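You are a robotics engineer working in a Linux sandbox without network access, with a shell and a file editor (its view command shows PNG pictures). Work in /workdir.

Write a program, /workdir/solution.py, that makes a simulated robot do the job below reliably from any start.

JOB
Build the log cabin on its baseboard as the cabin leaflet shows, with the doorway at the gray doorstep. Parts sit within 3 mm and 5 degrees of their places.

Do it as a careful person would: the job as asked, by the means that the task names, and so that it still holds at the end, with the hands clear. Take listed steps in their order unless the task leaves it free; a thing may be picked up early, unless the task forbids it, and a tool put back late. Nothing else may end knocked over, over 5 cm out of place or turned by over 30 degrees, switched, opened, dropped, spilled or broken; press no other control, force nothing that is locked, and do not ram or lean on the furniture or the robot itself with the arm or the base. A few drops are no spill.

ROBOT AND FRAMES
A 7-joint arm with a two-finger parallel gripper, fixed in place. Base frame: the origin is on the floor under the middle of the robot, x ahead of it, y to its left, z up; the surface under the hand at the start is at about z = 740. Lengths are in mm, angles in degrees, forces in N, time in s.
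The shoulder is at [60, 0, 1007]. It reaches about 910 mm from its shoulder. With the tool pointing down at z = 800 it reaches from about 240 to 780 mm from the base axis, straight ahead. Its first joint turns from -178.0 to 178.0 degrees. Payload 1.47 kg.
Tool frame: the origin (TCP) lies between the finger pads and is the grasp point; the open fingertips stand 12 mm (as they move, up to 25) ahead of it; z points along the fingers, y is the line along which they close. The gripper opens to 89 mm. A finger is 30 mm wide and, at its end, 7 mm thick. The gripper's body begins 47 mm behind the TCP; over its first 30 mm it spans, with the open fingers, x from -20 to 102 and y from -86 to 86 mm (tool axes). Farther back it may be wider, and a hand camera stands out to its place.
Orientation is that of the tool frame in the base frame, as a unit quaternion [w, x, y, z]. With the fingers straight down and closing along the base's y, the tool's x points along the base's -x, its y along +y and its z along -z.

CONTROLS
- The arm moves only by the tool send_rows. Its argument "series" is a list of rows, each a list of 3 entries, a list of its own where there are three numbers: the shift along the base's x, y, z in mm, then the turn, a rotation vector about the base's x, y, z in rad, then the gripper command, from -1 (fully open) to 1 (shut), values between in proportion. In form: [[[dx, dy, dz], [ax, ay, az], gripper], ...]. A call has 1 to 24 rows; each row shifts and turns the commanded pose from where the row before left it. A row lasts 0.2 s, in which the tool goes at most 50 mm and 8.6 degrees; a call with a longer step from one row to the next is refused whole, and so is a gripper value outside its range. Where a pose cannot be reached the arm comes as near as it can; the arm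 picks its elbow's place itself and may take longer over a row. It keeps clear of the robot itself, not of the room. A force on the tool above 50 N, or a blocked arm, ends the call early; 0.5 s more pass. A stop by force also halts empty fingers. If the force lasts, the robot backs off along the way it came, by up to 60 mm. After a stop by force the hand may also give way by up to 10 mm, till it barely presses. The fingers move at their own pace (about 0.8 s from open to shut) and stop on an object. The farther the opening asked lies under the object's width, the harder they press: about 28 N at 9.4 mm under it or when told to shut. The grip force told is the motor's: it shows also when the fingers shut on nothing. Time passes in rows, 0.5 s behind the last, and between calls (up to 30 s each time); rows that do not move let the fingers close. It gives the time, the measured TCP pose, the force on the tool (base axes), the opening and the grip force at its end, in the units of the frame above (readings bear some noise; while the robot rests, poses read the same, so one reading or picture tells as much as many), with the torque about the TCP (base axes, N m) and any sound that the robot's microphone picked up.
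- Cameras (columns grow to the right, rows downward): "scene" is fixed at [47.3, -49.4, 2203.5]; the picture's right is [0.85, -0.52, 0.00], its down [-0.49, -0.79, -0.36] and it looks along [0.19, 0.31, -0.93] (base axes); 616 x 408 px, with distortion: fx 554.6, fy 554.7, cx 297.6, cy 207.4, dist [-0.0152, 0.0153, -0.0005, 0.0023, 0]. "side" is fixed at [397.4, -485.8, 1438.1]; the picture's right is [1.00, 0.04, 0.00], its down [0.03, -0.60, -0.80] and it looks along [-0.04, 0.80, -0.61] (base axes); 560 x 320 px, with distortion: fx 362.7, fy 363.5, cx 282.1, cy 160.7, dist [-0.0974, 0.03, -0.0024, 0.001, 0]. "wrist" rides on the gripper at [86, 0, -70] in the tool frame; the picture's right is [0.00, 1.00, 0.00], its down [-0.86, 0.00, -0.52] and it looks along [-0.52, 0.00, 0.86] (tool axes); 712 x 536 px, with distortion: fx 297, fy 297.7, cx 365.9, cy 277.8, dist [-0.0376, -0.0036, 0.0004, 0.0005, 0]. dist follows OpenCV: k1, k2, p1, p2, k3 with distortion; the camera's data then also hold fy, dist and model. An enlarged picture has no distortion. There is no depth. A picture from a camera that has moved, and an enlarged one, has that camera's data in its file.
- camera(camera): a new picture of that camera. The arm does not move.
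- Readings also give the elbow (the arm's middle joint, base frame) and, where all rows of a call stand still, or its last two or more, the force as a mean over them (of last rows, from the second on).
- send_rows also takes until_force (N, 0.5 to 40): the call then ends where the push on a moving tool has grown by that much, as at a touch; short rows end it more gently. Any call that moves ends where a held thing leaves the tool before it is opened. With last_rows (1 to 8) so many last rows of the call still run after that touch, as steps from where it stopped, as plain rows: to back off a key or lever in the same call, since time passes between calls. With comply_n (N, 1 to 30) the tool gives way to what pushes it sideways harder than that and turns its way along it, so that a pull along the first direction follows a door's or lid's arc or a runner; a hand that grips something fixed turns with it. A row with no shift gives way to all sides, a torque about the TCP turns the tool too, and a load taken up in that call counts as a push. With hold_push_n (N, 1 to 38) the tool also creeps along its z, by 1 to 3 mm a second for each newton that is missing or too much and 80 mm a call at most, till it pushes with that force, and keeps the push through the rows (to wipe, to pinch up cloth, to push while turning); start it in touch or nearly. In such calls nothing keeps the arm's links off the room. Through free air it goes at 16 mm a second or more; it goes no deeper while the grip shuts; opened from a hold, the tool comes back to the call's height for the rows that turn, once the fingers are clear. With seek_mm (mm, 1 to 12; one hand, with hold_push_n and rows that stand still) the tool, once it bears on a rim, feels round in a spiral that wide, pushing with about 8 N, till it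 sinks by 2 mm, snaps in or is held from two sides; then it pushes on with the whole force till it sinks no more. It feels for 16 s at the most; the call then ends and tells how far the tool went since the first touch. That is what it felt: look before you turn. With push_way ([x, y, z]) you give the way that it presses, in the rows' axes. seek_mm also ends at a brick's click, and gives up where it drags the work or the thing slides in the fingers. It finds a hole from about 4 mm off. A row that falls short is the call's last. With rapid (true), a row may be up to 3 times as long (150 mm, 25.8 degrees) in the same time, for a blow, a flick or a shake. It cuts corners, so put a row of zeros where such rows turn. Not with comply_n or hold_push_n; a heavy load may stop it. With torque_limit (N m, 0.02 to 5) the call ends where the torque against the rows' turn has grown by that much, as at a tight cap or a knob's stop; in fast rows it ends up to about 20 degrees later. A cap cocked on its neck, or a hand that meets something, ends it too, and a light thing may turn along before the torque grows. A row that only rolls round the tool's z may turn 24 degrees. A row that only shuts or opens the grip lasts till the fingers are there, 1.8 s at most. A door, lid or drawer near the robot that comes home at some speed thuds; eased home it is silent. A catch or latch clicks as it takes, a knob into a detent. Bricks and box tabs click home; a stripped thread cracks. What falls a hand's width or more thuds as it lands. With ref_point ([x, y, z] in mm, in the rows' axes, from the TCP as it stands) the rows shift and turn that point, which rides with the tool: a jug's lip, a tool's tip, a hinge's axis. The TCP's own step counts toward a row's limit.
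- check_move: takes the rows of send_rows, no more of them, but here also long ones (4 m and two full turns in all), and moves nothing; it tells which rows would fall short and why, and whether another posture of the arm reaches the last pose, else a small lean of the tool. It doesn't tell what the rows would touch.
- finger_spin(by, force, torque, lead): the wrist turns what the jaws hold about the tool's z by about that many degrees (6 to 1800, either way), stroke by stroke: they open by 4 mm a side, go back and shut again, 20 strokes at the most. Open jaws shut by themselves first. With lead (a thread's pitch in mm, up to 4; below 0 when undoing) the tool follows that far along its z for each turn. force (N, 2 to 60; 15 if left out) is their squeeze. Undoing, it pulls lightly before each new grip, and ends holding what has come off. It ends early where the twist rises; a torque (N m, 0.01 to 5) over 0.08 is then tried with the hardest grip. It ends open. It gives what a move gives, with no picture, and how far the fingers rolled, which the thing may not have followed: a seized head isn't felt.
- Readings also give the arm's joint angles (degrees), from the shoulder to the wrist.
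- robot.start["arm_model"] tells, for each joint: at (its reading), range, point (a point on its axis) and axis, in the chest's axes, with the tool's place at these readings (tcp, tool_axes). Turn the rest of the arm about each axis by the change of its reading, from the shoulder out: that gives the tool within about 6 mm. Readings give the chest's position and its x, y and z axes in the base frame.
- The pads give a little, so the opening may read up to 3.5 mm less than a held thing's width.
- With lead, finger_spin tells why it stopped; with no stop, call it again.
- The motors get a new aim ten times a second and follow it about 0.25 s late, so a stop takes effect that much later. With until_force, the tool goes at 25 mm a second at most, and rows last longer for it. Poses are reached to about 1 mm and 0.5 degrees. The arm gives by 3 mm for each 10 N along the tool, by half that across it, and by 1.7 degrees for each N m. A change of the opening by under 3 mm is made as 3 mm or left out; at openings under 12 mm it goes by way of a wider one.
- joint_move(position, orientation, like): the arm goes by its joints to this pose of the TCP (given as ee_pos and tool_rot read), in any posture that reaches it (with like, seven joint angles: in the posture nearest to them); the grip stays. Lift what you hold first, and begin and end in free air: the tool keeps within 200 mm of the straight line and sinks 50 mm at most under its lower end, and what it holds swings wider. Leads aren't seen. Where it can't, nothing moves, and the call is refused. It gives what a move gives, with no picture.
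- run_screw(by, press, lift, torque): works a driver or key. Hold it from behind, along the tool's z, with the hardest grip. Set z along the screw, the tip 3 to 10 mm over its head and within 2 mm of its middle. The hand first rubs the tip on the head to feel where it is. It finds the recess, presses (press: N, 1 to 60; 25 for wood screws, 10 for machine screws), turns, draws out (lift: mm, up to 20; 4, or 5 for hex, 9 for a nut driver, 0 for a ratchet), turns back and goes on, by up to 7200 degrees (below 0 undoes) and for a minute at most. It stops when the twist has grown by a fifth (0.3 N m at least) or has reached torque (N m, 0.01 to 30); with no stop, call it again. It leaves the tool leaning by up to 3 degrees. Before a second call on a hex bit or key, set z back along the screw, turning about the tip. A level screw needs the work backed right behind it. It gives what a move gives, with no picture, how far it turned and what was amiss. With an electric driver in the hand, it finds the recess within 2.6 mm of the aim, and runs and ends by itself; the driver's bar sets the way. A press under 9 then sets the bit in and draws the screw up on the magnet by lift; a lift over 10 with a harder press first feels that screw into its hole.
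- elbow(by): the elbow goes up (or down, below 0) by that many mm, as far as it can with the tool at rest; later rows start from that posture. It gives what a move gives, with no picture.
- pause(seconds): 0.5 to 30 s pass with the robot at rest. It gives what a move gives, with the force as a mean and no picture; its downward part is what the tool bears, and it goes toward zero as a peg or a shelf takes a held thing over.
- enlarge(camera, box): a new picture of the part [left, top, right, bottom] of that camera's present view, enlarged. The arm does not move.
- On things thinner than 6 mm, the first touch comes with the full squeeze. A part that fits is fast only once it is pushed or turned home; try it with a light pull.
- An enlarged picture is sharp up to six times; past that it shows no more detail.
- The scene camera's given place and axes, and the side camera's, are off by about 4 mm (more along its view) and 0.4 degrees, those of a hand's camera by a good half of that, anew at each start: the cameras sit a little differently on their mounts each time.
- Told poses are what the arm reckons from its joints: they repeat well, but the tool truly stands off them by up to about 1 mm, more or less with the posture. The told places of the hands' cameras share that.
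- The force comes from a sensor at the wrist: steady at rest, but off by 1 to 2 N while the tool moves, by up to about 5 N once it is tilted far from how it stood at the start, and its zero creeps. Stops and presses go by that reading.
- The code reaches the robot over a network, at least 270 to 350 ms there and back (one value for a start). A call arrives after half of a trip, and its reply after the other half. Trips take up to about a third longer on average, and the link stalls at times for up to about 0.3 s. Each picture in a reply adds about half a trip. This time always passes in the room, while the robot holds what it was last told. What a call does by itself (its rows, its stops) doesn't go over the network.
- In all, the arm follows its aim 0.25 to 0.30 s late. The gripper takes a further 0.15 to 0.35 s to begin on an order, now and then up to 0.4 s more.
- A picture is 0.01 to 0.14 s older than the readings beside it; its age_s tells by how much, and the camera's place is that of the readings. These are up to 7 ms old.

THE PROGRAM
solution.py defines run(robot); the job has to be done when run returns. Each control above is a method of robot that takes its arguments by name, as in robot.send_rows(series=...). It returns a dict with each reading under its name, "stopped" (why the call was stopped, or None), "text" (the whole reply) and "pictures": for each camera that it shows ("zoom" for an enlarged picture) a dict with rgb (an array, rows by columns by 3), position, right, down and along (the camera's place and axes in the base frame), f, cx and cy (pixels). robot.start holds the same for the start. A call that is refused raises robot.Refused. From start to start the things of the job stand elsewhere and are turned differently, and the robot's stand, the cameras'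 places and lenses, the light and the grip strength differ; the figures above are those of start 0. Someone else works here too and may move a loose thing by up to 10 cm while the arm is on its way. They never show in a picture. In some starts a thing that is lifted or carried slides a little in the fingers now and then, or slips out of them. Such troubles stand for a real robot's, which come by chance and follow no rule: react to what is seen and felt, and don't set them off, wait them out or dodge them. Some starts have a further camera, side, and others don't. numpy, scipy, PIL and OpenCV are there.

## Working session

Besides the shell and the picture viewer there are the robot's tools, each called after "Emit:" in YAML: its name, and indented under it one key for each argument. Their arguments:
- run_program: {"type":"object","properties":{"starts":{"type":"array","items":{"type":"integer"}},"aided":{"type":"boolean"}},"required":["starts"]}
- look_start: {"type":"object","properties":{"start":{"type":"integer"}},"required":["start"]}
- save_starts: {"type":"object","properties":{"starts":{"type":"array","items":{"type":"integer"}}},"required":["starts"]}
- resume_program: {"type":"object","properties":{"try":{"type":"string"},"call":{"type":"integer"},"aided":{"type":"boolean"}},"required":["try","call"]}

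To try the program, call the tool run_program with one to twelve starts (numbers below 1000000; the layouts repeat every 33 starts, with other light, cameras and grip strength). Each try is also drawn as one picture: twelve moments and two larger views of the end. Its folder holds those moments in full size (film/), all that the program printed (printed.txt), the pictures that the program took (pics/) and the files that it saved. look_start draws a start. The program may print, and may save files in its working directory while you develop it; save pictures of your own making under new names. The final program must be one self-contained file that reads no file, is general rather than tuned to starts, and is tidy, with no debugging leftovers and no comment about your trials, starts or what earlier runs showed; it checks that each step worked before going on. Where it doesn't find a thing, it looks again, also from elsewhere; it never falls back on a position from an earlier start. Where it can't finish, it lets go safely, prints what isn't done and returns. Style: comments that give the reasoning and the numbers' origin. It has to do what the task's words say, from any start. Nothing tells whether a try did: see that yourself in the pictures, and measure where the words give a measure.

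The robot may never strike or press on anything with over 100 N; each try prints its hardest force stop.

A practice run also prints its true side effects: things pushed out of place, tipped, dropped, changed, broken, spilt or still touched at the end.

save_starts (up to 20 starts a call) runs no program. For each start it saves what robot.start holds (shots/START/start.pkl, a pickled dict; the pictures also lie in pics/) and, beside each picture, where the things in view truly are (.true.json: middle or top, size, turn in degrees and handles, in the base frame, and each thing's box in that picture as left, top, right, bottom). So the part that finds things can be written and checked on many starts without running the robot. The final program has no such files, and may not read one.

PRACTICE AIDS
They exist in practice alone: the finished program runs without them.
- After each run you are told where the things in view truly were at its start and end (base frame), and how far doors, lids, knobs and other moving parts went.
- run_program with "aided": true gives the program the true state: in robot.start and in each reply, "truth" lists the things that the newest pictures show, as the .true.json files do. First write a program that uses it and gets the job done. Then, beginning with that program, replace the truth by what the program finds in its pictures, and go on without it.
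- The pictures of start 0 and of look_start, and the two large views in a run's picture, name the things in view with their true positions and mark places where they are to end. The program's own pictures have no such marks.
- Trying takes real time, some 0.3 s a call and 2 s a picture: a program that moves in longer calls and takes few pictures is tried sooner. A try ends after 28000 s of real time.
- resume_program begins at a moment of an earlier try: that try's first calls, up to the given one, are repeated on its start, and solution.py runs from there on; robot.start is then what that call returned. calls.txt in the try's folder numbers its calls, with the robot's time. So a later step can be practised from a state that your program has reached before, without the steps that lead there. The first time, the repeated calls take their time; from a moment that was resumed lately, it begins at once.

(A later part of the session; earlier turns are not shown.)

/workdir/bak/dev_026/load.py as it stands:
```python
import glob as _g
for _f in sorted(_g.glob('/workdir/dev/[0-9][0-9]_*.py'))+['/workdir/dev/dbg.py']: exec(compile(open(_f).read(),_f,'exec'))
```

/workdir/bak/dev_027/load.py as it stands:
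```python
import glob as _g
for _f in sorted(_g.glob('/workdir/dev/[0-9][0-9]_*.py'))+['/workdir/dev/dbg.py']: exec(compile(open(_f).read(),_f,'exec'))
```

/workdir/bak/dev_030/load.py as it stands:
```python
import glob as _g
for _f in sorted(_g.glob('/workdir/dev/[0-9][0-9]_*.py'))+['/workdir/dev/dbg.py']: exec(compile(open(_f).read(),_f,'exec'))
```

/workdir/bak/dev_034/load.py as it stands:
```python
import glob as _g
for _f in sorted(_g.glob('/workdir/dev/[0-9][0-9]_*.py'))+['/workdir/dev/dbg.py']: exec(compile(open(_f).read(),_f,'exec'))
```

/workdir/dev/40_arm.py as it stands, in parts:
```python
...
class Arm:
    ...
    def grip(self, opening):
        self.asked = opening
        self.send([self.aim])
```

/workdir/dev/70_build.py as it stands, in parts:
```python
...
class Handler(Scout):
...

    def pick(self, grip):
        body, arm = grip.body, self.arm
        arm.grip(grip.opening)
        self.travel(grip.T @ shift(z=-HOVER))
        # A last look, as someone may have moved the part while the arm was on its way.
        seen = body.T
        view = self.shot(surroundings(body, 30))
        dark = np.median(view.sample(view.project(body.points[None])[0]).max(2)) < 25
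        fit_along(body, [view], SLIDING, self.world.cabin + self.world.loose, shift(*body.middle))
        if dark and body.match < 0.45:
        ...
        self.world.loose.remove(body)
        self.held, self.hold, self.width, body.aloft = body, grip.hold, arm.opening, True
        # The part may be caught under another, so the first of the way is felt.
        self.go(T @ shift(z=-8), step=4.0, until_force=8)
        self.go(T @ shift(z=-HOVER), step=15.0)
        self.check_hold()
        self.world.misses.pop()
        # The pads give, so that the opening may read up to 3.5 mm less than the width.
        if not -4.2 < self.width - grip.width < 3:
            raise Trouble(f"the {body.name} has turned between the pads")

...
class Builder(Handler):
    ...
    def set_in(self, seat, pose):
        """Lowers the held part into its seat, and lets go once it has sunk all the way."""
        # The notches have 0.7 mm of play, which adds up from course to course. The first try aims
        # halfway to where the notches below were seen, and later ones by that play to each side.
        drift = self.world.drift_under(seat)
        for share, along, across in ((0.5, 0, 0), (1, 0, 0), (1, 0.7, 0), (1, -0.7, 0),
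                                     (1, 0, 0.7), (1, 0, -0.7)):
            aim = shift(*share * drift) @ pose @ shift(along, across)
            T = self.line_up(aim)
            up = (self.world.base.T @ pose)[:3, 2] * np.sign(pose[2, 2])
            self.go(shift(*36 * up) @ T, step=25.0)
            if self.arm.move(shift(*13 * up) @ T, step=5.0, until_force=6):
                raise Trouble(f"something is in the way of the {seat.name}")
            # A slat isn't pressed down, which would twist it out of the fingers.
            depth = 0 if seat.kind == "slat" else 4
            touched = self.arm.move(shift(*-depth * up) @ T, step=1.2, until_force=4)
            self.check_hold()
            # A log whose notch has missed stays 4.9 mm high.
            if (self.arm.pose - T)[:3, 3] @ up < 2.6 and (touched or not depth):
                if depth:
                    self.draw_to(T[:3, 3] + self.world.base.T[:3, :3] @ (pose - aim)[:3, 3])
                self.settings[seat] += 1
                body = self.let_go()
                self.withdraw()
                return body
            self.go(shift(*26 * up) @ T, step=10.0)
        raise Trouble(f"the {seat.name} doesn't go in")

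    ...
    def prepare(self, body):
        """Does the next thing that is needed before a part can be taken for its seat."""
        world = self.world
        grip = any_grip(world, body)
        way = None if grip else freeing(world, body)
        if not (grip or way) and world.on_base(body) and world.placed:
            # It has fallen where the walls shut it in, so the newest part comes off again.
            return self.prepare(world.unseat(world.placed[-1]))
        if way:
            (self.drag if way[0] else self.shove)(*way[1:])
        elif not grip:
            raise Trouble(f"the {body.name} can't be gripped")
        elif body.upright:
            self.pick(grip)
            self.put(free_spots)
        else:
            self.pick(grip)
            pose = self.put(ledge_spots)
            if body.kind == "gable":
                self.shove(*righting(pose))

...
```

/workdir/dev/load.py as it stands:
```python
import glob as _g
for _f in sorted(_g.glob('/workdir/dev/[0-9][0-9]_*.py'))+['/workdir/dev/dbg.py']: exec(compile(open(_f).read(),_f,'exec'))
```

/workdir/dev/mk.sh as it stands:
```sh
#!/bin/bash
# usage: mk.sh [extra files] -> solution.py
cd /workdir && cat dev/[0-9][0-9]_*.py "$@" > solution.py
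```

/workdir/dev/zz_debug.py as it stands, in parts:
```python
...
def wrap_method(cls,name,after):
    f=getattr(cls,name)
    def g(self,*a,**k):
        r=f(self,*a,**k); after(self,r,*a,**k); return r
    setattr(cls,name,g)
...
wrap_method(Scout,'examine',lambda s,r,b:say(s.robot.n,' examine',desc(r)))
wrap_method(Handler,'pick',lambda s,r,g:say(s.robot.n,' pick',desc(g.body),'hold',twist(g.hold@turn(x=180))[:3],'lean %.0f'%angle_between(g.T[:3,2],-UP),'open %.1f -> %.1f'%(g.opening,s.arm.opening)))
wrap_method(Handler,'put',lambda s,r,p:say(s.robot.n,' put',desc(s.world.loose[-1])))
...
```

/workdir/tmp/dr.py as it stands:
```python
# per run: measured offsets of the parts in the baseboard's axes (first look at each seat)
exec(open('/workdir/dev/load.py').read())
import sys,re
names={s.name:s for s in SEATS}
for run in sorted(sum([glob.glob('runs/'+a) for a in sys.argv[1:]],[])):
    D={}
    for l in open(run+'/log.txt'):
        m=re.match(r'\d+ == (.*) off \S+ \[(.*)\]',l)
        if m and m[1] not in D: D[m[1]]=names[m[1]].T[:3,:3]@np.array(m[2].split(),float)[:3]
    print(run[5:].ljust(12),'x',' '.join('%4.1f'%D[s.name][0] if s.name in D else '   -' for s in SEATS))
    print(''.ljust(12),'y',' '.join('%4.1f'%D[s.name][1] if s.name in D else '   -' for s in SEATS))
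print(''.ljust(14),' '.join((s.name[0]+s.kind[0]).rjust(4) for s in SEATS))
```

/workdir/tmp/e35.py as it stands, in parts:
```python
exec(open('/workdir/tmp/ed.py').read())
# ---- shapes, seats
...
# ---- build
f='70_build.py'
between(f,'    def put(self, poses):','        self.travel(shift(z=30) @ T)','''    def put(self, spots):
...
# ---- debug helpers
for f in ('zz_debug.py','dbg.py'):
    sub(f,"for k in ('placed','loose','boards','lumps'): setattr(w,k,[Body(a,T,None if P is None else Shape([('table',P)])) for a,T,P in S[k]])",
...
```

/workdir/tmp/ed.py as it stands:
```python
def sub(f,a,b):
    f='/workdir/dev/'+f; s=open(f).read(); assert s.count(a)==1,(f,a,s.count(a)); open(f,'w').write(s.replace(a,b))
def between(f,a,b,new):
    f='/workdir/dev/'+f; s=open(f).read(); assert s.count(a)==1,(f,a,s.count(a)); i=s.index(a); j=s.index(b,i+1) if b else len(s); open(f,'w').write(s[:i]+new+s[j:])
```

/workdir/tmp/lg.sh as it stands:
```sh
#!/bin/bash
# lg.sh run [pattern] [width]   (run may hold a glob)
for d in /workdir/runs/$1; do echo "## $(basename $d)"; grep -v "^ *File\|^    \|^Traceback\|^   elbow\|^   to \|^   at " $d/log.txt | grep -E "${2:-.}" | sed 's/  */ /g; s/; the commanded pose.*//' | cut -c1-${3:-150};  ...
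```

```bash
cd /workdir; tmp/lg.sh "035_start29" "." 150 | awk '/fetch right end log of course 1/{p=1} /fetch back long log of course 2/{p=0} /fetch left doorway log of course 4/{p=1} /fetch back long log of course 6/{p=0} p' | grep -v "^ee_pos\|^tool_rot"; tmp/lg.sh "035_start32" "." 150 | awk '/fetch right end log of course 5/{p=1} /fetch front long log of course 6/{p=0} p' | grep -v "^ee_pos\|^tool_rot"
```

```text
97 fetch right end log of course 1
104 examine end [360.2 301.8 759.8] yaw 90.0 pitch -0.0 roll -0.0 m 0.53
TROUBLE With 19 parts to go: the fingers shut to 0 mm on the end log.
113 fetch right end log of course 1
TROUBLE With 19 parts to go: the end log isn't where it was seen.
120 stock: missing {} surplus {}
153 stock done: missing {} surplus {} []
153 fetch right end log of course 1
160 examine end [308.5 317.4 759.8] yaw 88.5 pitch -0.0 roll -0.0 m 0.63
169 pick end [309. 316.7 759.8] yaw 88.5 pitch -0.0 roll -0.0 m 0.71 hold [ 0. 0. 17.7] lean 0 open 26.4 -> 14.3
172 line_up dhold [0.52, -0.14, 0.14, 0.0, 0.16, -0.05] m 0.63 dbase [-0.09, -0.76, -0.03] m 0.56
 h 0.3 True
185 == right end log of course 1 off 0.27 [ 0.7 0.2 -0.4 0.1 0.2 0.3] m 0.60 t 325
387 fetch left doorway log of course 4
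395 examine door [ 434.5 -366.1 759.8] yaw 125.9 pitch -0.0 roll -0.0 m 0.55
405 pick door [ 434.5 -366.1 759.8] yaw 125.9 pitch -0.0 roll -0.0 m 0.35 hold [13. -0. 17.7] lean 0 open 34.4 -> 14.3
412 put door [ 411.9 -330.7 760.2] yaw 0.2 pitch -0.3 roll 0.3 m 0.35
412 fetch left doorway log of course 4
419 examine door [ 411.9 -330.3 759.8] yaw 0.1 pitch -0.0 roll 0.0 m 0.62
429 pick door [ 411.7 -330.4 759.8] yaw 0.3 pitch -0.0 roll 0.0 m 0.46 hold [13. 0. 17.7] lean 0 open 26.4 -> 14.3
432 line_up dhold [-0.15, -0.16, -0.84, -0.0, 0.59, -0.03] m 0.66 dbase [0.73, 0.33, -0.05] m 0.77
 h 0.6 True
444 == left doorway log of course 4 off 0.34 [ 0.7 -0.1 0.7 0. 0.6 0. ] m 0.72 t 787
444 fetch right doorway log of course 4
452 examine door [592. 250.3 759.8] yaw 107.1 pitch -0.0 roll 0.0 m 0.60
462 pick door [592.7 250. 759.8] yaw 107.0 pitch -0.0 roll 0.0 m 0.69 hold [13. 0. 17.7] lean 0 open 26.4 -> 14.3
466 line_up dhold [-0.06, -0.13, -0.5, -0.0, 0.61, -0.04] m 0.64 dbase [-0.5, 0.31, 0.05] m 0.79
 h 0.4 True
480 == right doorway log of course 4 off 0.13 [ 0. -0.1 0.2 -0. 0.6 -0.1] m 0.72 t 853
480 fetch left end log of course 5
486 examine end [405.1 447.7 759.8] yaw 90.0 pitch -0.0 roll 0.0 m 0.56
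495 pick end [405.2 447.1 759.8] yaw 89.6 pitch -0.0 roll 0.0 m 0.68 hold [ 0. 0. 17.7] lean 0 open 26.4 -> 14.3
498 line_up dhold [-0.29, -0.1, -0.28, -0.02, 0.73, -0.14] m 0.64 dbase [0.26, -0.44, -0.0] m 0.63
 h 0.6 True
511 == left end log of course 5 off 0.31 [-0.8 0.3 -0.3 0.2 0.3 0. ] m 0.67 t 907
511 fetch right end log of course 5
518 examine end [341.7 546.5 748.2] yaw 173.3 pitch 0.0 roll 90.0 m 0.69
527 pick end [341.5 547. 748.2] yaw 173.1 pitch 0.0 roll 90.0 m 0.67 hold [ 5. -0. 20.3] lean 0 open 31.5 -> 19.7
535 put end [ 354.3 -373.6 759.6] yaw 0.4 pitch -0.3 roll 89.9 m 0.67
535 fetch right end log of course 5
542 examine end [ 354.3 -384.5 752.1] yaw 0.6 pitch -0.2 roll 19.1 m 0.47
551 pick end [ 354.1 -384.5 752.1] yaw 0.6 pitch -0.2 roll 19.1 m 0.43 hold [ 0. -0. 25.7] lean 19 open 34.4 -> 15.3
554 line_up dhold [-0.47, -0.37, 0.3, -0.01, 0.42, -0.11] m 0.42 dbase [-0.19, -0.38, -0.03] m 0.55
 h 3.9 True
562 line_up dhold [-0.03, 0.04, 0.07, -0.01, 0.15, -0.01] m 0.46 dbase [-0.05, -0.18, -0.01] m 0.58
 h 4.0 True
569 line_up dhold [0.54, 0.6, -0.99, -0.02, 0.12, 0.06] m 0.55 dbase [-0.1, -0.11, -0.02] m 0.58
 h 3.0 True
576 line_up dhold [0.19, 0.06, -0.75, -0.01, -0.17, -0.08] m 0.57 dbase [0.06, 0.19, 0.03] m 0.59
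 h 3.9 True
584 line_up dhold [0.09, 0.03, -0.56, -0.01, -0.29, -0.09] m 0.57 dbase [-0.05, -0.06, -0.02] m 0.62
 h 4.4 True
591 line_up dhold [0.04, -0.05, -0.02, -0.01, -0.3, -0.04] m 0.58 dbase [0.02, 0.07, -0.01] m 0.64
 h 4.5 True
TROUBLE With 9 parts to go: the right end log of course 5 doesn't go in.
604 put end [ 412.7 -330.2 764. ] yaw 0.0 pitch -0.2 roll -0.1 m 0.58
604 fetch right end log of course 5
611 examine end [ 411.9 -330.9 759.8] yaw -0.3 pitch -0.0 roll 0.0 m 0.66
621 pick end [ 411.5 -330.9 759.8] yaw -0.4 pitch -0.0 roll 0.0 m 0.47 hold [ 0. 0. 17.7] lean 0 open 26.4 -> 14.3
 ! 622 send_rows stopped in row 4: the held thing left the tool
 SLIP at [ 436.2 -216.3 856.6] t 1109.2 since grip 5.2 opening 0.0
TROUBLE With 9 parts to go: stopped in row 4: the held thing left the tool
623 stock: missing {'end': 1} surplus {}
657 stock done: missing {} surplus {} []
657 fetch right end log of course 5
663 == right doorway log of course 4 off 0.45 [ 0.5 -1.2 -0.2 -0. 0.7 -1.6] m 0.71 t 1174
669 == left end log of course 5 off 0.18 [-0.5 0.2 -0.1 0.2 0.2 -0.1] m 0.67 t 1184
669 fetch right end log of course 5
676 examine end [ 417.4 -304.2 759.8] yaw 174.7 pitch 0.0 roll -0.0 m 0.65
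686 pick end [ 416.8 -304.8 759.8] yaw 174.6 pitch 0.0 roll -0.0 m 0.76 hold [ 7.4 -0. 33.9] lean 20 open 26.4 -> 14.3
689 line_up dhold [-0.3, -0.15, -0.18, 0.02, 0.38, -0.07] m 0.71 dbase [-0.04, -0.24, 0.0] m 0.74
 h -0.7 True
702 == right end log of course 5 off 0.38 [ 0.4 -1.1 -0.1 0.3 0.2 0.2] m 0.69 t 1241
448 fetch right end log of course 5
454 examine end [ 87.5 704.8 758.4] yaw 133.2 pitch -0.0 roll 0.0 m 0.63
TROUBLE With 9 parts to go: the end log isn't where it was seen.
459 fetch right end log of course 5
TROUBLE With 9 parts to go: the end log isn't where it was seen.
466 stock: missing {'end': 1} surplus {}
500 stock done: missing {} surplus {} []
500 fetch right end log of course 5
506 == right doorway log of course 4 off 0.27 [ 0.5 0.4 0.4 -0. 0.1 -0. ] m 0.65 t 899
513 == left end log of course 5 off 0.64 [-1.6 1. -0.3 -0.2 -0.1 0.2] m 0.68 t 908
513 fetch right end log of course 5
520 examine end [ 62.6 646.4 758.5] yaw 137.0 pitch -0.0 roll -0.0 m 0.51
529 pick end [ 62.2 646.8 758.5] yaw 137.0 pitch -0.0 roll -0.0 m 0.74 hold [ 0. 0. 17.7] lean 0 open 34.4 -> 14.5
532 line_up dhold [0.09, 0.61, -0.33, 0.02, 0.19, 0.23] m 0.64 dbase [-0.46, -0.38, -0.08] m 0.65
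 h -0.2 True
547 == right end log of course 5 off 0.42 [-1.1 0.6 -0.2 -0.3 -0. -0.1] m 0.67 t 966
547 fetch back long log of course 6
553 examine long [208.8 772.7 758.5] yaw 133.2 pitch -0.0 roll 0.0 m 0.62
562 pick long [209.8 771. 758.5] yaw 132.8 pitch -0.0 roll 0.0 m 0.67 hold [-5.9 0. 28.7] lean 30 open 26.4 -> 14.5
570 put long [261.8 413.2 749.8] yaw -45.0 pitch 0.1 roll 0.1 m 0.67
570 fetch back long log of course 6
577 examine long [263.1 412.6 749.5] yaw 134.7 pitch -0.0 roll 0.0 m 0.49
587 pick long [262.2 413.6 749.5] yaw 134.8 pitch 0.0 roll 0.0 m 0.66 hold [-7. 0. 17.7] lean 0 open 34.4 -> 14.5
592 line_up dhold [1.01, 0.8, -0.23, 0.01, -0.12, 0.17] m 0.71 dbase [0.35, -0.53, -0.15] m 0.64
 h 2.3 True
605 == back long log of course 6 off 1.21 [-1. -2.3 2.6 -0. -0.2 -0.6] m 0.61 t 1083
605 fetch back long log of course 6
611 examine long [415.4 507.7 821.8] yaw -44.6 pitch 0.2 roll 22.4 m 0.72
620 pick long [414.2 508.9 821.8] yaw -44.7 pitch 0.2 roll 22.4 m 0.67 hold [-7. 0. 17.7] lean 22 open 26.4 -> 14.5
623 line_up dhold [-0.0, 0.59, -0.48, 0.0, -0.09, 0.2] m 0.71 dbase [-0.03, 0.21, -0.12] m 0.71
 h 0.5 True
636 == back long log of course 6 off 0.38 [ 0.8 -0.3 0.7 -0.3 -0.2 -0.2] m 0.73 t 1136
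```

```bash
cd /workdir; cat > tmp/e36.py <<'EOF'
exec(open('/workdir/tmp/ed.py').read())
f='70_build.py'
sub(f,'''    def pick(self, grip):
        body, arm''','''    def pick(self, grip, skew=3.0):
        """Takes a part up. It may be `skew` mm wider between the pads than when it lies square."""
        body, arm''')
sub(f,'self.width - grip.width < 3:','self.width - grip.width < skew:')
sub(f,'''                self.pick(grip)
                self.checked''','''                self.pick(grip, skew=0.8)
                self.checked''')
sub(f,'''stays 4.9 mm high.
            if (self.arm.pose - T)[:3, 3] @ up < 2.6''','''stays 4.9 mm high, or half that on its round shoulder.
            if (self.arm.pose - T)[:3, 3] @ up < 2.0''')
sub('zz_debug.py',"wrap_method(Handler,'pick',lambda s,r,g:","wrap_method(Handler,'pick',lambda s,r,g,**k:")
EOF
python3 tmp/e36.py; tmp/lg.sh "03[45]_*" "pick" 200 | awk '{print $3, $NF}' | grep -v "^ " | sort | uniq -c | sort -k2,2 -k3,3n | awk '{printf "%s %s x%s; ", $2,$3,$1}'; dev/mk.sh dev/zz_debug.py; cp -r dev bak/dev_036
```

```text
door 14.3 x26; door 14.4 x21; door 14.5 x8; door 19.5 x2; door 19.6 x1; end 14.3 x31; end 14.4 x30; end 14.5 x12; end 15.3 x1; end 19.7 x2; gable 14.3 x10; gable 14.4 x10; gable 14.5 x4; long 14.3 x22; long 14.4 x23; long 14.5 x13; slat 32.6 x8; slat 32.7 x29; slat 32.8 x29; slat 32.9 x6; slat 33.2 x2; slat 33.3 x4; 
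```

Emit:
run_program:
  starts: [14,15,16,18,19,20,21,26,30]

```text
start 14: the program ran to its end; ended at 1352 s after 789 calls; force stops 0; side effects: none; picture: runs/036_start14/film.png
truly, at the start (base frame, mm): cabin baseboard middle [419.0, 456.0, 755.0], turned -41.0 degrees; end wall log middle [49.0, 606.0, 759.0], turned -45.0 degrees; end wall log middle [153.0, 503.0, 759.0], turned -45.0 degrees; doorway log middle [290.0, 593.0, 759.0], turned -102.0 degrees; doorway log middle [355.0, 654.0, 759.0], turned 45.0 degrees; long wall log middle [168.0, 679.0, 759.0], turned -45.0 degrees; end wall log middle [81.0, 638.0, 759.0], turned -45.0 degrees; end wall log middle [185.0, 535.0, 759.0], turned -45.0 degrees; doorway log middle [667.0, 89.0, 759.0], turned -176.0 degrees; doorway log middle [732.0, 210.0, 759.0], turned -115.0 degrees; long wall log middle [200.0, 710.0, 759.0], turned -45.0 degrees; end wall log middle [113.0, 670.0, 759.0], turned -45.0 degrees; end wall log middle [206.0, 583.0, 759.0], turned 136.0 degrees; long wall log middle [231.0, 742.0, 759.0], turned -45.0 degrees; long wall log middle [263.0, 774.0, 759.0], turned -45.0 degrees; cabin gable middle [630.0, 325.0, 775.0], turned -43.0 degrees
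truly, at the end (base frame, mm): cabin baseboard middle [419.0, 456.0, 755.0], turned -41.0 degrees; end wall log middle [482.0, 412.0, 790.0], turned -131.0 degrees; end wall log middle [368.0, 512.0, 771.0], turned -131.0 degrees; doorway log middle [443.0, 395.0, 780.0], turned 139.0 degrees; doorway log middle [443.0, 395.0, 800.0], turned 138.0 degrees; long wall log middle [449.0, 490.0, 780.0], turned 139.0 degrees; end wall log middle [368.0, 512.0, 809.0], turned -131.0 degrees; end wall log middle [482.0, 412.0, 771.0], turned -131.0 degrees; doorway log middle [357.0, 470.0, 780.0], turned -41.0 degrees; doorway log middle [356.0, 471.0, 800.0], turned -41.0 degrees; long wall log middle [450.0, 490.0, 800.0], turned 138.0 degrees; end wall log middle [482.0, 411.0, 809.0], turned -131.0 degrees; end wall log middle [368.0, 512.0, 790.0], turned 49.0 degrees; long wall log middle [450.0, 490.0, 819.0], turned 139.0 degrees; long wall log middle [400.0, 433.0, 819.0], turned -41.0 degrees; cabin gable middle [368.0, 511.0, 845.0], turned 49.0 degrees
With 4 parts to go: the arm fell short.
With 2 parts to go: the arm fell short.
The cabin is built; each part was seen in its seat.

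start 15: the program ran to its end; ended at 1751 s after 1039 calls; force stops 0; side effects: none; picture: runs/036_start15/film.png
truly, at the start (base frame, mm): cabin baseboard middle [349.0, 463.0, 755.0], turned -49.0 degrees; end wall log middle [-62.0, 659.0, 759.0], turned 143.0 degrees; end wall log middle [82.0, 506.0, 759.0], turned -46.0 degrees; doorway log middle [215.0, 585.0, 759.0], turned 44.0 degrees; doorway log middle [286.0, 655.0, 759.0], turned 44.0 degrees; long wall log middle [99.0, 682.0, 759.0], turned -46.0 degrees; end wall log middle [12.0, 642.0, 759.0], turned -46.0 degrees; end wall log middle [114.0, 538.0, 759.0], turned -46.0 degrees; doorway log middle [599.0, 48.0, 750.0], turned 46.0 degrees; doorway log middle [705.0, 156.0, 755.0], turned -166.0 degrees; long wall log middle [131.0, 713.0, 759.0], turned -46.0 degrees; end wall log middle [44.0, 674.0, 759.0], turned -46.0 degrees; end wall log middle [146.0, 569.0, 759.0], turned -46.0 degrees; long wall log middle [163.0, 745.0, 759.0], turned -46.0 degrees; long wall log middle [196.0, 776.0, 759.0], turned -46.0 degrees; cabin gable middle [586.0, 331.0, 775.0], turned -47.0 degrees
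truly, at the end (base frame, mm): cabin baseboard middle [349.0, 463.0, 755.0], turned -49.0 degrees; end wall log middle [304.0, 525.0, 809.0], turned 42.0 degrees; end wall log middle [305.0, 526.0, 771.0], turned -138.0 degrees; doorway log middle [364.0, 401.0, 780.0], turned 131.0 degrees; doorway log middle [364.0, 400.0, 800.0], turned 131.0 degrees; long wall log middle [383.0, 494.0, 780.0], turned 131.0 degrees; end wall log middle [405.0, 412.0, 790.0], turned -139.0 degrees; end wall log middle [404.0, 411.0, 771.0], turned -139.0 degrees; doorway log middle [288.0, 487.0, 780.0], turned -49.0 degrees; doorway log middle [288.0, 486.0, 800.0], turned -48.0 degrees; long wall log middle [383.0, 493.0, 800.0], turned 132.0 degrees; end wall log middle [404.0, 411.0, 809.0], turned -138.0 degrees; end wall log middle [304.0, 525.0, 790.0], turned -138.0 degrees; long wall log middle [383.0, 493.0, 819.0], turned 131.0 degrees; long wall log middle [326.0, 443.0, 819.0], turned 131.0 degrees; cabin gable middle [304.0, 525.0, 845.0], turned 41.0 degrees
With 9 parts to go: stopped in row 5: the held thing left the tool; the commanded pose is now the measured one.
With 7 parts to go: the long log has slid in the fingers.
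With 2 parts to go: stopped in row 5: the held thing left the tool; the commanded pose is now the measured one.
The cabin is built; each part was seen in its seat.

start 16: the program ran to its end; ended at 1412 s after 804 calls; force stops 0; side effects: none; picture: runs/036_start16/film.png
truly, at the start (base frame, mm): cabin baseboard middle [354.0, 453.0, 755.0], turned -45.0 degrees; end wall log middle [-20.0, 593.0, 759.0], turned -72.0 degrees; end wall log middle [80.0, 507.0, 759.0], turned -45.0 degrees; doorway log middle [214.0, 563.0, 759.0], turned 125.0 degrees; doorway log middle [283.0, 658.0, 759.0], turned 45.0 degrees; long wall log middle [95.0, 682.0, 759.0], turned -45.0 degrees; end wall log middle [8.0, 642.0, 759.0], turned -45.0 degrees; end wall log middle [112.0, 539.0, 759.0], turned -45.0 degrees; doorway log middle [642.0, 98.0, 750.0], turned 52.0 degrees; doorway log middle [665.0, 193.0, 759.0], turned 105.0 degrees; long wall log middle [127.0, 714.0, 759.0], turned -45.0 degrees; end wall log middle [40.0, 674.0, 759.0], turned -45.0 degrees; end wall log middle [144.0, 571.0, 759.0], turned -45.0 degrees; long wall log middle [159.0, 746.0, 759.0], turned -45.0 degrees; long wall log middle [192.0, 806.0, 759.0], turned 113.0 degrees; cabin gable middle [414.0, 122.0, 766.0], turned -48.0 degrees
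truly, at the end (base frame, mm): cabin baseboard middle [354.0, 453.0, 755.0], turned -45.0 degrees; end wall log middle [413.0, 404.0, 790.0], turned -135.0 degrees; end wall log middle [306.0, 512.0, 771.0], turned -135.0 degrees; doorway log middle [292.0, 472.0, 780.0], turned -45.0 degrees; doorway log middle [372.0, 391.0, 800.0], turned 134.0 degrees; long wall log middle [386.0, 485.0, 780.0], turned 135.0 degrees; end wall log middle [305.0, 512.0, 809.0], turned -135.0 degrees; end wall log middle [413.0, 405.0, 771.0], turned -135.0 degrees; doorway log middle [373.0, 391.0, 780.0], turned 135.0 degrees; doorway log middle [291.0, 472.0, 800.0], turned -45.0 degrees; long wall log middle [386.0, 484.0, 800.0], turned 135.0 degrees; end wall log middle [412.0, 404.0, 809.0], turned -135.0 degrees; end wall log middle [305.0, 511.0, 790.0], turned -135.0 degrees; long wall log middle [385.0, 485.0, 819.0], turned 135.0 degrees; long wall log middle [332.0, 431.0, 819.0], turned -45.0 degrees; cabin gable middle [304.0, 511.0, 845.0], turned 45.0 degrees
With 5 parts to go: the gable has slid in the fingers.
The cabin is built; each part was seen in its seat.

start 18: the program ran to its end; ended at 1586 s after 902 calls; force stops 0; side effects: none; picture: runs/036_start18/film.png
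truly, at the start (base frame, mm): cabin baseboard middle [496.0, 123.0, 755.0], turned -90.0 degrees; end wall log middle [319.0, 582.0, 757.0], turned -105.0 degrees; end wall log middle [324.0, 352.0, 759.0], turned -90.0 degrees; doorway log middle [473.0, 294.0, 759.0], turned 141.0 degrees; doorway log middle [574.0, 314.0, 759.0], turned 0.0 degrees; long wall log middle [459.0, 465.0, 759.0], turned -90.0 degrees; end wall log middle [369.0, 498.0, 759.0], turned -90.0 degrees; end wall log middle [369.0, 352.0, 759.0], turned -90.0 degrees; doorway log middle [294.0, -297.0, 759.0], turned -2.0 degrees; doorway log middle [398.0, -297.0, 759.0], turned -88.0 degrees; long wall log middle [504.0, 465.0, 759.0], turned -90.0 degrees; end wall log middle [439.0, 588.0, 750.0], turned 174.0 degrees; end wall log middle [414.0, 352.0, 759.0], turned -90.0 degrees; long wall log middle [549.0, 465.0, 759.0], turned -90.0 degrees; long wall log middle [594.0, 464.0, 759.0], turned -90.0 degrees; cabin gable middle [545.0, -128.0, 775.0], turned -90.0 degrees
truly, at the end (base frame, mm): cabin baseboard middle [496.0, 123.0, 755.0], turned -90.0 degrees; end wall log middle [505.0, 47.0, 790.0], turned 180.0 degrees; end wall log middle [505.0, 199.0, 771.0], turned -180.0 degrees; doorway log middle [466.0, 180.0, 800.0], turned -90.0 degrees; doorway log middle [467.0, 66.0, 800.0], turned 90.0 degrees; long wall log middle [543.0, 123.0, 780.0], turned 90.0 degrees; end wall log middle [504.0, 199.0, 790.0], turned 180.0 degrees; end wall log middle [505.0, 47.0, 771.0], turned -180.0 degrees; doorway log middle [466.0, 180.0, 780.0], turned -89.0 degrees; long wall log middle [542.0, 123.0, 800.0], turned 90.0 degrees; end wall log middle [503.0, 199.0, 809.0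], turned -180.0 degrees; end wall log middle [504.0, 48.0, 809.0], turned 180.0 degrees; long wall log middle [542.0, 123.0, 819.0], turned 90.0 degrees; long wall log middle [466.0, 123.0, 819.0], turned 90.0 degrees; cabin gable middle [504.0, 199.0, 845.0], turned 0.0 degrees; cabin gable middle [504.0, 48.0, 845.0], turned 0.0 degrees
With 15 parts to go: stopped in row 4: the held thing left the tool; the commanded pose is now the measured one.
With 3 parts to go: stopped in row 4: the held thing left the tool; the commanded pose is now the measured one.
The cabin is built; each part was seen in its seat.

start 19: the program ran to its end; ended at 1441 s after 813 calls; force stops 0; side effects: none; picture: runs/036_start19/film.png
truly, at the start (base frame, mm): cabin baseboard middle [330.0, 495.0, 755.0], turned -43.0 degrees; end wall log middle [-59.0, 646.0, 759.0], turned -45.0 degrees; end wall log middle [45.0, 542.0, 759.0], turned -45.0 degrees; doorway log middle [187.0, 612.0, 759.0], turned -168.0 degrees; doorway log middle [247.0, 693.0, 759.0], turned 45.0 degrees; long wall log middle [60.0, 718.0, 759.0], turned -45.0 degrees; end wall log middle [-97.0, 730.0, 750.0], turned 44.0 degrees; end wall log middle [76.0, 574.0, 759.0], turned -45.0 degrees; doorway log middle [526.0, 82.0, 759.0], turned 26.0 degrees; doorway log middle [601.0, 128.0, 756.0], turned 160.0 degrees; long wall log middle [92.0, 750.0, 759.0], turned -45.0 degrees; end wall log middle [5.0, 709.0, 759.0], turned -45.0 degrees; end wall log middle [108.0, 606.0, 759.0], turned -45.0 degrees; long wall log middle [124.0, 781.0, 759.0], turned -45.0 degrees; long wall log middle [156.0, 813.0, 759.0], turned -45.0 degrees; cabin gable middle [537.0, 360.0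, 775.0], turned -44.0 degrees
truly, at the end (base frame, mm): cabin baseboard middle [330.0, 495.0, 755.0], turned -43.0 degrees; end wall log middle [391.0, 449.0, 790.0], turned -133.0 degrees; end wall log middle [279.0, 552.0, 771.0], turned -133.0 degrees; doorway log middle [267.0, 512.0, 800.0], turned -43.0 degrees; doorway log middle [351.0, 434.0, 800.0], turned 137.0 degrees; long wall log middle [360.0, 528.0, 780.0], turned 137.0 degrees; end wall log middle [391.0, 449.0, 809.0], turned 48.0 degrees; end wall log middle [391.0, 449.0, 771.0], turned -133.0 degrees; doorway log middle [267.0, 512.0, 780.0], turned -42.0 degrees; doorway log middle [351.0, 433.0, 780.0], turned 137.0 degrees; long wall log middle [361.0, 529.0, 800.0], turned 137.0 degrees; end wall log middle [280.0, 552.0, 809.0], turned -133.0 degrees; end wall log middle [280.0, 552.0, 790.0], turned -133.0 degrees; long wall log middle [361.0, 528.0, 819.0], turned 137.0 degrees; long wall log middle [309.0, 472.0, 819.0], turned -43.0 degrees; cabin gable middle [279.0, 552.0, 845.0], turned 47.0 degrees
With 9 parts to go: stopped in row 10: the arm was blocked (arm near the robot's body); the commanded pose is now the measured one.
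With 4 parts to go: the arm fell short.
The cabin is built; each part was seen in its seat.

start 20: the program ran to its end; ended at 1551 s after 892 calls; force stops 0; side effects: none; picture: runs/036_start20/film.png
truly, at the start (base frame, mm): cabin baseboard middle [320.0, 480.0, 755.0], turned -43.0 degrees; end wall log middle [-59.0, 646.0, 759.0], turned -45.0 degrees; end wall log middle [45.0, 542.0, 759.0], turned -45.0 degrees; doorway log middle [188.0, 606.0, 759.0], turned 67.0 degrees; doorway log middle [260.0, 694.0, 759.0], turned 107.0 degrees; long wall log middle [60.0, 718.0, 759.0], turned -45.0 degrees; end wall log middle [-27.0, 677.0, 759.0], turned -45.0 degrees; end wall log middle [76.0, 574.0, 759.0], turned -45.0 degrees; doorway log middle [493.0, 91.0, 759.0], turned 26.0 degrees; doorway log middle [567.0, 113.0, 759.0], turned -54.0 degrees; long wall log middle [92.0, 750.0, 759.0], turned -45.0 degrees; end wall log middle [-51.0, 761.0, 758.0], turned 136.0 degrees; end wall log middle [81.0, 619.0, 759.0], turned -50.0 degrees; long wall log middle [124.0, 781.0, 759.0], turned -45.0 degrees; long wall log middle [156.0, 813.0, 759.0], turned -45.0 degrees; cabin gable middle [576.0, 361.0, 775.0], turned 137.0 degrees
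truly, at the end (base frame, mm): cabin baseboard middle [320.0, 480.0, 755.0], turned -43.0 degrees; end wall log middle [381.0, 435.0, 790.0], turned -133.0 degrees; end wall log middle [269.0, 538.0, 771.0], turned -132.0 degrees; doorway log middle [258.0, 497.0, 800.0], turned -43.0 degrees; doorway log middle [341.0, 420.0, 800.0], turned 137.0 degrees; long wall log middle [351.0, 514.0, 780.0], turned 137.0 degrees; end wall log middle [270.0, 538.0, 809.0], turned -133.0 degrees; end wall log middle [381.0, 435.0, 771.0], turned -133.0 degrees; doorway log middle [258.0, 497.0, 780.0], turned -43.0 degrees; doorway log middle [341.0, 420.0, 780.0], turned 137.0 degrees; long wall log middle [351.0, 514.0, 800.0], turned 138.0 degrees; end wall log middle [381.0, 435.0, 809.0], turned 47.0 degrees; end wall log middle [270.0, 537.0, 790.0], turned -132.0 degrees; long wall log middle [351.0, 513.0, 819.0], turned 137.0 degrees; long wall log middle [300.0, 458.0, 819.0], turned 137.0 degrees; cabin gable middle [269.0, 537.0, 845.0], turned -133.0 degrees
With 3 parts to go: stopped in row 22: the held thing left the tool; the commanded pose is now the measured one.
The cabin is built; each part was seen in its seat.

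start 21: the program ran to its end; ended at 1381 s after 815 calls; force stops 0; side effects: none; picture: runs/036_start21/film.png
truly, at the start (base frame, mm): cabin baseboard middle [484.0, 168.0, 755.0], turned -88.0 degrees; end wall log middle [320.0, 576.0, 759.0], turned 84.0 degrees; end wall log middle [313.0, 398.0, 759.0], turned -89.0 degrees; doorway log middle [463.0, 363.0, 759.0], turned 1.0 degrees; doorway log middle [554.0, 345.0, 759.0], turned 7.0 degrees; long wall log middle [446.0, 513.0, 759.0], turned -89.0 degrees; end wall log middle [356.0, 544.0, 759.0], turned -89.0 degrees; end wall log middle [358.0, 398.0, 759.0], turned -89.0 degrees; doorway log middle [297.0, -230.0, 759.0], turned -2.0 degrees; doorway log middle [430.0, -263.0, 759.0], turned -37.0 degrees; long wall log middle [491.0, 513.0, 759.0], turned -89.0 degrees; end wall log middle [401.0, 545.0, 759.0], turned -89.0 degrees; end wall log middle [403.0, 399.0, 759.0], turned -89.0 degrees; long wall log middle [536.0, 514.0, 759.0], turned -89.0 degrees; long wall log middle [581.0, 514.0, 759.0], turned -89.0 degrees; cabin gable middle [523.0, -126.0, 775.0], turned -93.0 degrees
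truly, at the end (base frame, mm): cabin baseboard middle [484.0, 168.0, 755.0], turned -88.0 degrees; end wall log middle [490.0, 244.0, 809.0], turned 2.0 degrees; end wall log middle [490.0, 244.0, 771.0], turned -178.0 degrees; doorway log middle [452.0, 224.0, 800.0], turned -88.0 degrees; doorway log middle [456.0, 110.0, 800.0], turned 92.0 degrees; long wall log middle [530.0, 169.0, 780.0], turned 92.0 degrees; end wall log middle [495.0, 93.0, 790.0], turned -178.0 degrees; end wall log middle [495.0, 93.0, 771.0], turned -178.0 degrees; doorway log middle [452.0, 224.0, 780.0], turned -88.0 degrees; doorway log middle [457.0, 109.0, 780.0], turned 91.0 degrees; long wall log middle [530.0, 170.0, 800.0], turned 92.0 degrees; end wall log middle [495.0, 93.0, 809.0], turned -178.0 degrees; end wall log middle [490.0, 245.0, 790.0], turned -178.0 degrees; long wall log middle [530.0, 170.0, 819.0], turned 92.0 degrees; long wall log middle [454.0, 167.0, 819.0], turned -88.0 degrees; cabin gable middle [490.0, 245.0, 845.0], turned 2.0 degrees
With 19 parts to go: the end log isn't where it was seen.
With 19 parts to go: the end log isn't where it was seen.
The cabin is built; each part was seen in its seat.

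start 26: the program ran to its end; ended at 1300 s after 786 calls; force stops 0; side effects: none; picture: runs/036_start26/film.png
truly, at the start (base frame, mm): cabin baseboard middle [460.0, 119.0, 755.0], turned -93.0 degrees; end wall log middle [324.0, 535.0, 759.0], turned -86.0 degrees; end wall log middle [315.0, 352.0, 759.0], turned -90.0 degrees; doorway log middle [465.0, 315.0, 759.0], turned 0.0 degrees; doorway log middle [560.0, 305.0, 759.0], turned -57.0 degrees; long wall log middle [450.0, 465.0, 759.0], turned -90.0 degrees; end wall log middle [360.0, 498.0, 759.0], turned -90.0 degrees; end wall log middle [360.0, 352.0, 759.0], turned -90.0 degrees; doorway log middle [288.0, -296.0, 759.0], turned 6.0 degrees; doorway log middle [381.0, -347.0, 754.0], turned 129.0 degrees; long wall log middle [495.0, 465.0, 759.0], turned -90.0 degrees; end wall log middle [405.0, 498.0, 759.0], turned -90.0 degrees; end wall log middle [405.0, 352.0, 759.0], turned -90.0 degrees; long wall log middle [540.0, 465.0, 759.0], turned -90.0 degrees; long wall log middle [585.0, 465.0, 759.0], turned -90.0 degrees; cabin gable middle [528.0, -184.0, 775.0], turned -94.0 degrees
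truly, at the end (base frame, mm): cabin baseboard middle [460.0, 119.0, 755.0], turned -93.0 degrees; end wall log middle [472.0, 194.0, 809.0], turned 177.0 degrees; end wall log middle [472.0, 194.0, 771.0], turned 177.0 degrees; doorway log middle [433.0, 177.0, 800.0], turned -93.0 degrees; doorway log middle [427.0, 63.0, 800.0], turned 87.0 degrees; long wall log middle [506.0, 116.0, 780.0], turned 87.0 degrees; end wall log middle [465.0, 42.0, 790.0], turned 177.0 degrees; end wall log middle [464.0, 42.0, 771.0], turned 177.0 degrees; doorway log middle [433.0, 177.0, 780.0], turned -93.0 degrees; doorway log middle [428.0, 62.0, 780.0], turned 87.0 degrees; long wall log middle [506.0, 116.0, 800.0], turned 87.0 degrees; end wall log middle [464.0, 42.0, 809.0], turned 177.0 degrees; end wall log middle [472.0, 194.0, 790.0], turned 177.0 degrees; long wall log middle [506.0, 116.0, 819.0], turned 87.0 degrees; long wall log middle [430.0, 120.0, 819.0], turned -93.0 degrees; cabin gable middle [472.0, 194.0, 845.0], turned -3.0 degrees
The cabin is built; each part was seen in its seat.

start 30: the program ran to its end; ended at 1498 s after 845 calls; force stops 0; side effects: none; picture: runs/036_start30/film.png
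truly, at the start (base frame, mm): cabin baseboard middle [292.0, 471.0, 755.0], turned -49.0 degrees; end wall log middle [-59.0, 646.0, 759.0], turned -45.0 degrees; end wall log middle [45.0, 542.0, 759.0], turned -45.0 degrees; doorway log middle [177.0, 622.0, 759.0], turned 45.0 degrees; doorway log middle [247.0, 693.0, 759.0], turned 45.0 degrees; long wall log middle [60.0, 718.0, 759.0], turned -45.0 degrees; end wall log middle [-27.0, 677.0, 759.0], turned -45.0 degrees; end wall log middle [76.0, 574.0, 759.0], turned -45.0 degrees; doorway log middle [506.0, 80.0, 759.0], turned -3.0 degrees; doorway log middle [629.0, 222.0, 759.0], turned -83.0 degrees; long wall log middle [92.0, 750.0, 759.0], turned -45.0 degrees; end wall log middle [-28.0, 752.0, 759.0], turned 129.0 degrees; end wall log middle [108.0, 606.0, 759.0], turned -45.0 degrees; long wall log middle [124.0, 781.0, 759.0], turned -45.0 degrees; long wall log middle [156.0, 813.0, 759.0], turned -45.0 degrees; cabin gable middle [543.0, 374.0, 775.0], turned -46.0 degrees
truly, at the end (base frame, mm): cabin baseboard middle [292.0, 471.0, 755.0], turned -49.0 degrees; end wall log middle [347.0, 420.0, 790.0], turned -139.0 degrees; end wall log middle [248.0, 534.0, 771.0], turned -139.0 degrees; doorway log middle [231.0, 495.0, 800.0], turned -50.0 degrees; doorway log middle [307.0, 408.0, 800.0], turned 132.0 degrees; long wall log middle [326.0, 501.0, 780.0], turned 131.0 degrees; end wall log middle [248.0, 534.0, 809.0], turned -139.0 degrees; end wall log middle [347.0, 420.0, 771.0], turned -139.0 degrees; doorway log middle [232.0, 495.0, 780.0], turned -49.0 degrees; long wall log middle [327.0, 502.0, 800.0], turned 131.0 degrees; end wall log middle [348.0, 419.0, 809.0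], turned 41.0 degrees; end wall log middle [248.0, 535.0, 790.0], turned -139.0 degrees; long wall log middle [326.0, 502.0, 819.0], turned 131.0 degrees; long wall log middle [269.0, 452.0, 819.0], turned -49.0 degrees; cabin gable middle [248.0, 534.0, 845.0], turned 41.0 degrees; cabin gable middle [347.0, 419.0, 845.0], turned -139.0 degrees
With 19 parts to go: stopped in row 6: the force on the tool changed by as much as was asked; the commanded pose now lies on the row's line, as far along as the tool got.
With 19 parts to go: the end log isn't where it was seen.
The cabin is built; each part was seen in its seat.
```

```bash
cd /workdir; ls; ls runs | tail -20; wc -l dev/*.py; python3 tmp/dr.py "036*"
```

```text
bak
dev
pics
runs
shots
solution.py
start0
tmp
034_start27
034_start29
034_start3
034_start32
034_start6
034_start7
034_start8
035_start29
035_start32
035_start7
035_start8
036_start14
036_start15
036_start16
036_start18
036_start19
036_start20
036_start21
036_start26
036_start30
    86 dev/10_base.py
   209 dev/20_shapes.py
    49 dev/25_seats.py
   248 dev/30_vision.py
   514 dev/35_world.py
   175 dev/40_arm.py
   250 dev/50_scout.py
   271 dev/60_plan.py
   368 dev/70_build.py
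    37 dev/dbg.py
    20 dev/e1.py
    34 dev/e2.py
    34 dev/e3.py
    20 dev/e4.py
    19 dev/e5.py
    23 dev/e6.py
    55 dev/e7.py
     2 dev/load.py
    46 dev/xlib.py
   123 dev/zz_debug.py
  2583 total
036_start14  x  0.3  0.8  0.3  1.0 -0.5 -0.1 -0.5  0.2  0.2  0.3  0.3  0.6  0.7  0.3  0.7  1.1 -0.3  1.2  0.1  1.1
             y  0.5 -0.0 -0.2 -0.4  0.5 -1.0 -0.6  0.6 -0.7  0.4  0.1 -1.0 -0.6  0.0 -0.1 -0.0  0.7  0.6 -0.3  0.7
036_start15  x  0.2  0.0 -0.6  0.7 -0.5 -0.2 -0.1  0.3 -0.2 -1.7  0.3  0.9  0.3  0.3 -0.2  0.5 -0.8 -0.1 -0.5  0.4
             y  0.5  0.1 -0.2 -0.7  0.9 -1.1 -0.7 -0.6  0.9  0.5 -0.8 -0.8 -0.6 -0.8 -0.2 -1.2 -0.8 -0.3 -1.3 -0.1
036_start16  x -0.0  0.1 -0.3  0.4  0.0 -0.2  0.4  0.0  0.7  0.2 -0.5  0.5  0.4  0.2  0.0  2.3  0.1 -0.7  0.1  1.1
             y -0.3  0.6 -0.4 -0.8 -0.2 -0.7 -0.8 -0.5 -0.6  0.1 -0.8 -0.5 -0.3 -0.9  0.0 -0.5  0.7  0.9  1.8  1.4
036_start18  x -0.6 -0.1  0.0  0.5  0.2 -0.1  0.7 -0.5 -0.2 -0.4  1.2  1.1 -0.5 -0.1 -0.2  0.2 -0.3 -1.5  0.1 -0.2
             y  0.3 -0.5 -0.8  0.7 -0.1 -0.6 -0.1  0.0 -0.3 -0.5 -0.5 -0.6 -0.2 -1.3  0.3 -0.2 -0.1  0.4 -0.6  0.9
036_start19  x  0.0  0.5 -0.6 -0.6  0.4 -0.1  0.3 -0.4 -0.9 -0.3  0.1 -0.1  0.6  0.3 -0.3 -0.1 -0.7 -0.3 -0.9  1.3
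             y  0.4 -0.0 -0.4  0.2 -0.1  0.1 -0.5 -0.4 -0.2 -1.1 -0.2 -1.1 -0.4 -0.7 -1.0 -1.0 -0.7 -0.4 -1.3  0.0
036_start20  x -0.4 -0.2 -0.4  0.0 -1.1 -0.9 -0.4  0.0  1.5 -0.9  0.1  0.5  0.9 -0.2 -0.1  0.1 -0.7  0.5 -0.9  0.2
             y -0.7  0.2 -0.1  0.5  0.5 -0.5  0.4  0.0 -0.0 -0.3 -0.3  0.1  0.5 -0.2 -0.6 -1.1 -0.4  0.0  0.9  0.3
036_start21  x -0.8 -0.3  0.2  1.0  0.4 -0.3  0.4 -0.9  0.4 -0.7  0.4 -0.4 -0.4  0.3 -0.4 -0.3 -0.7  0.1 -1.0  1.2
             y -0.1 -0.2  0.4 -0.6  1.2 -0.1  0.4  0.7 -0.6  0.5 -0.1 -0.5  0.4 -0.6  0.5  0.2  0.1  0.7  0.9  1.2
036_start26  x  0.4  0.3 -0.2  0.8  0.8 -0.5  0.6  0.0  1.1  0.7  0.0  0.3  1.1  1.3  0.2  0.5  0.9  2.0  1.2  1.5
             y  0.2 -0.0  0.4 -0.5  1.3 -0.5  0.2  1.3  0.3  0.3  0.0 -0.7  0.5 -0.6 -0.2 -0.8 -0.5 -0.7 -1.2 -0.2
036_start30  x -0.8 -0.4  0.2  1.1  0.0 -0.6  0.4 -0.1  0.6  0.0  0.2  0.7  1.1  0.7 -0.0 -0.0  0.3 -0.1  0.0  0.5
             y -0.1 -0.1 -1.0 -0.4  1.1  0.1 -0.2 -0.9 -0.8 -1.0 -0.9  1.0 -0.5 -0.8 -0.3 -0.2 -0.5  0.2  1.2  0.6
                 le   re   bl   ld   rd   le   re   bl   ld   rd   le   re   bl   fl   lg   rg   ls   ls   us   us
```

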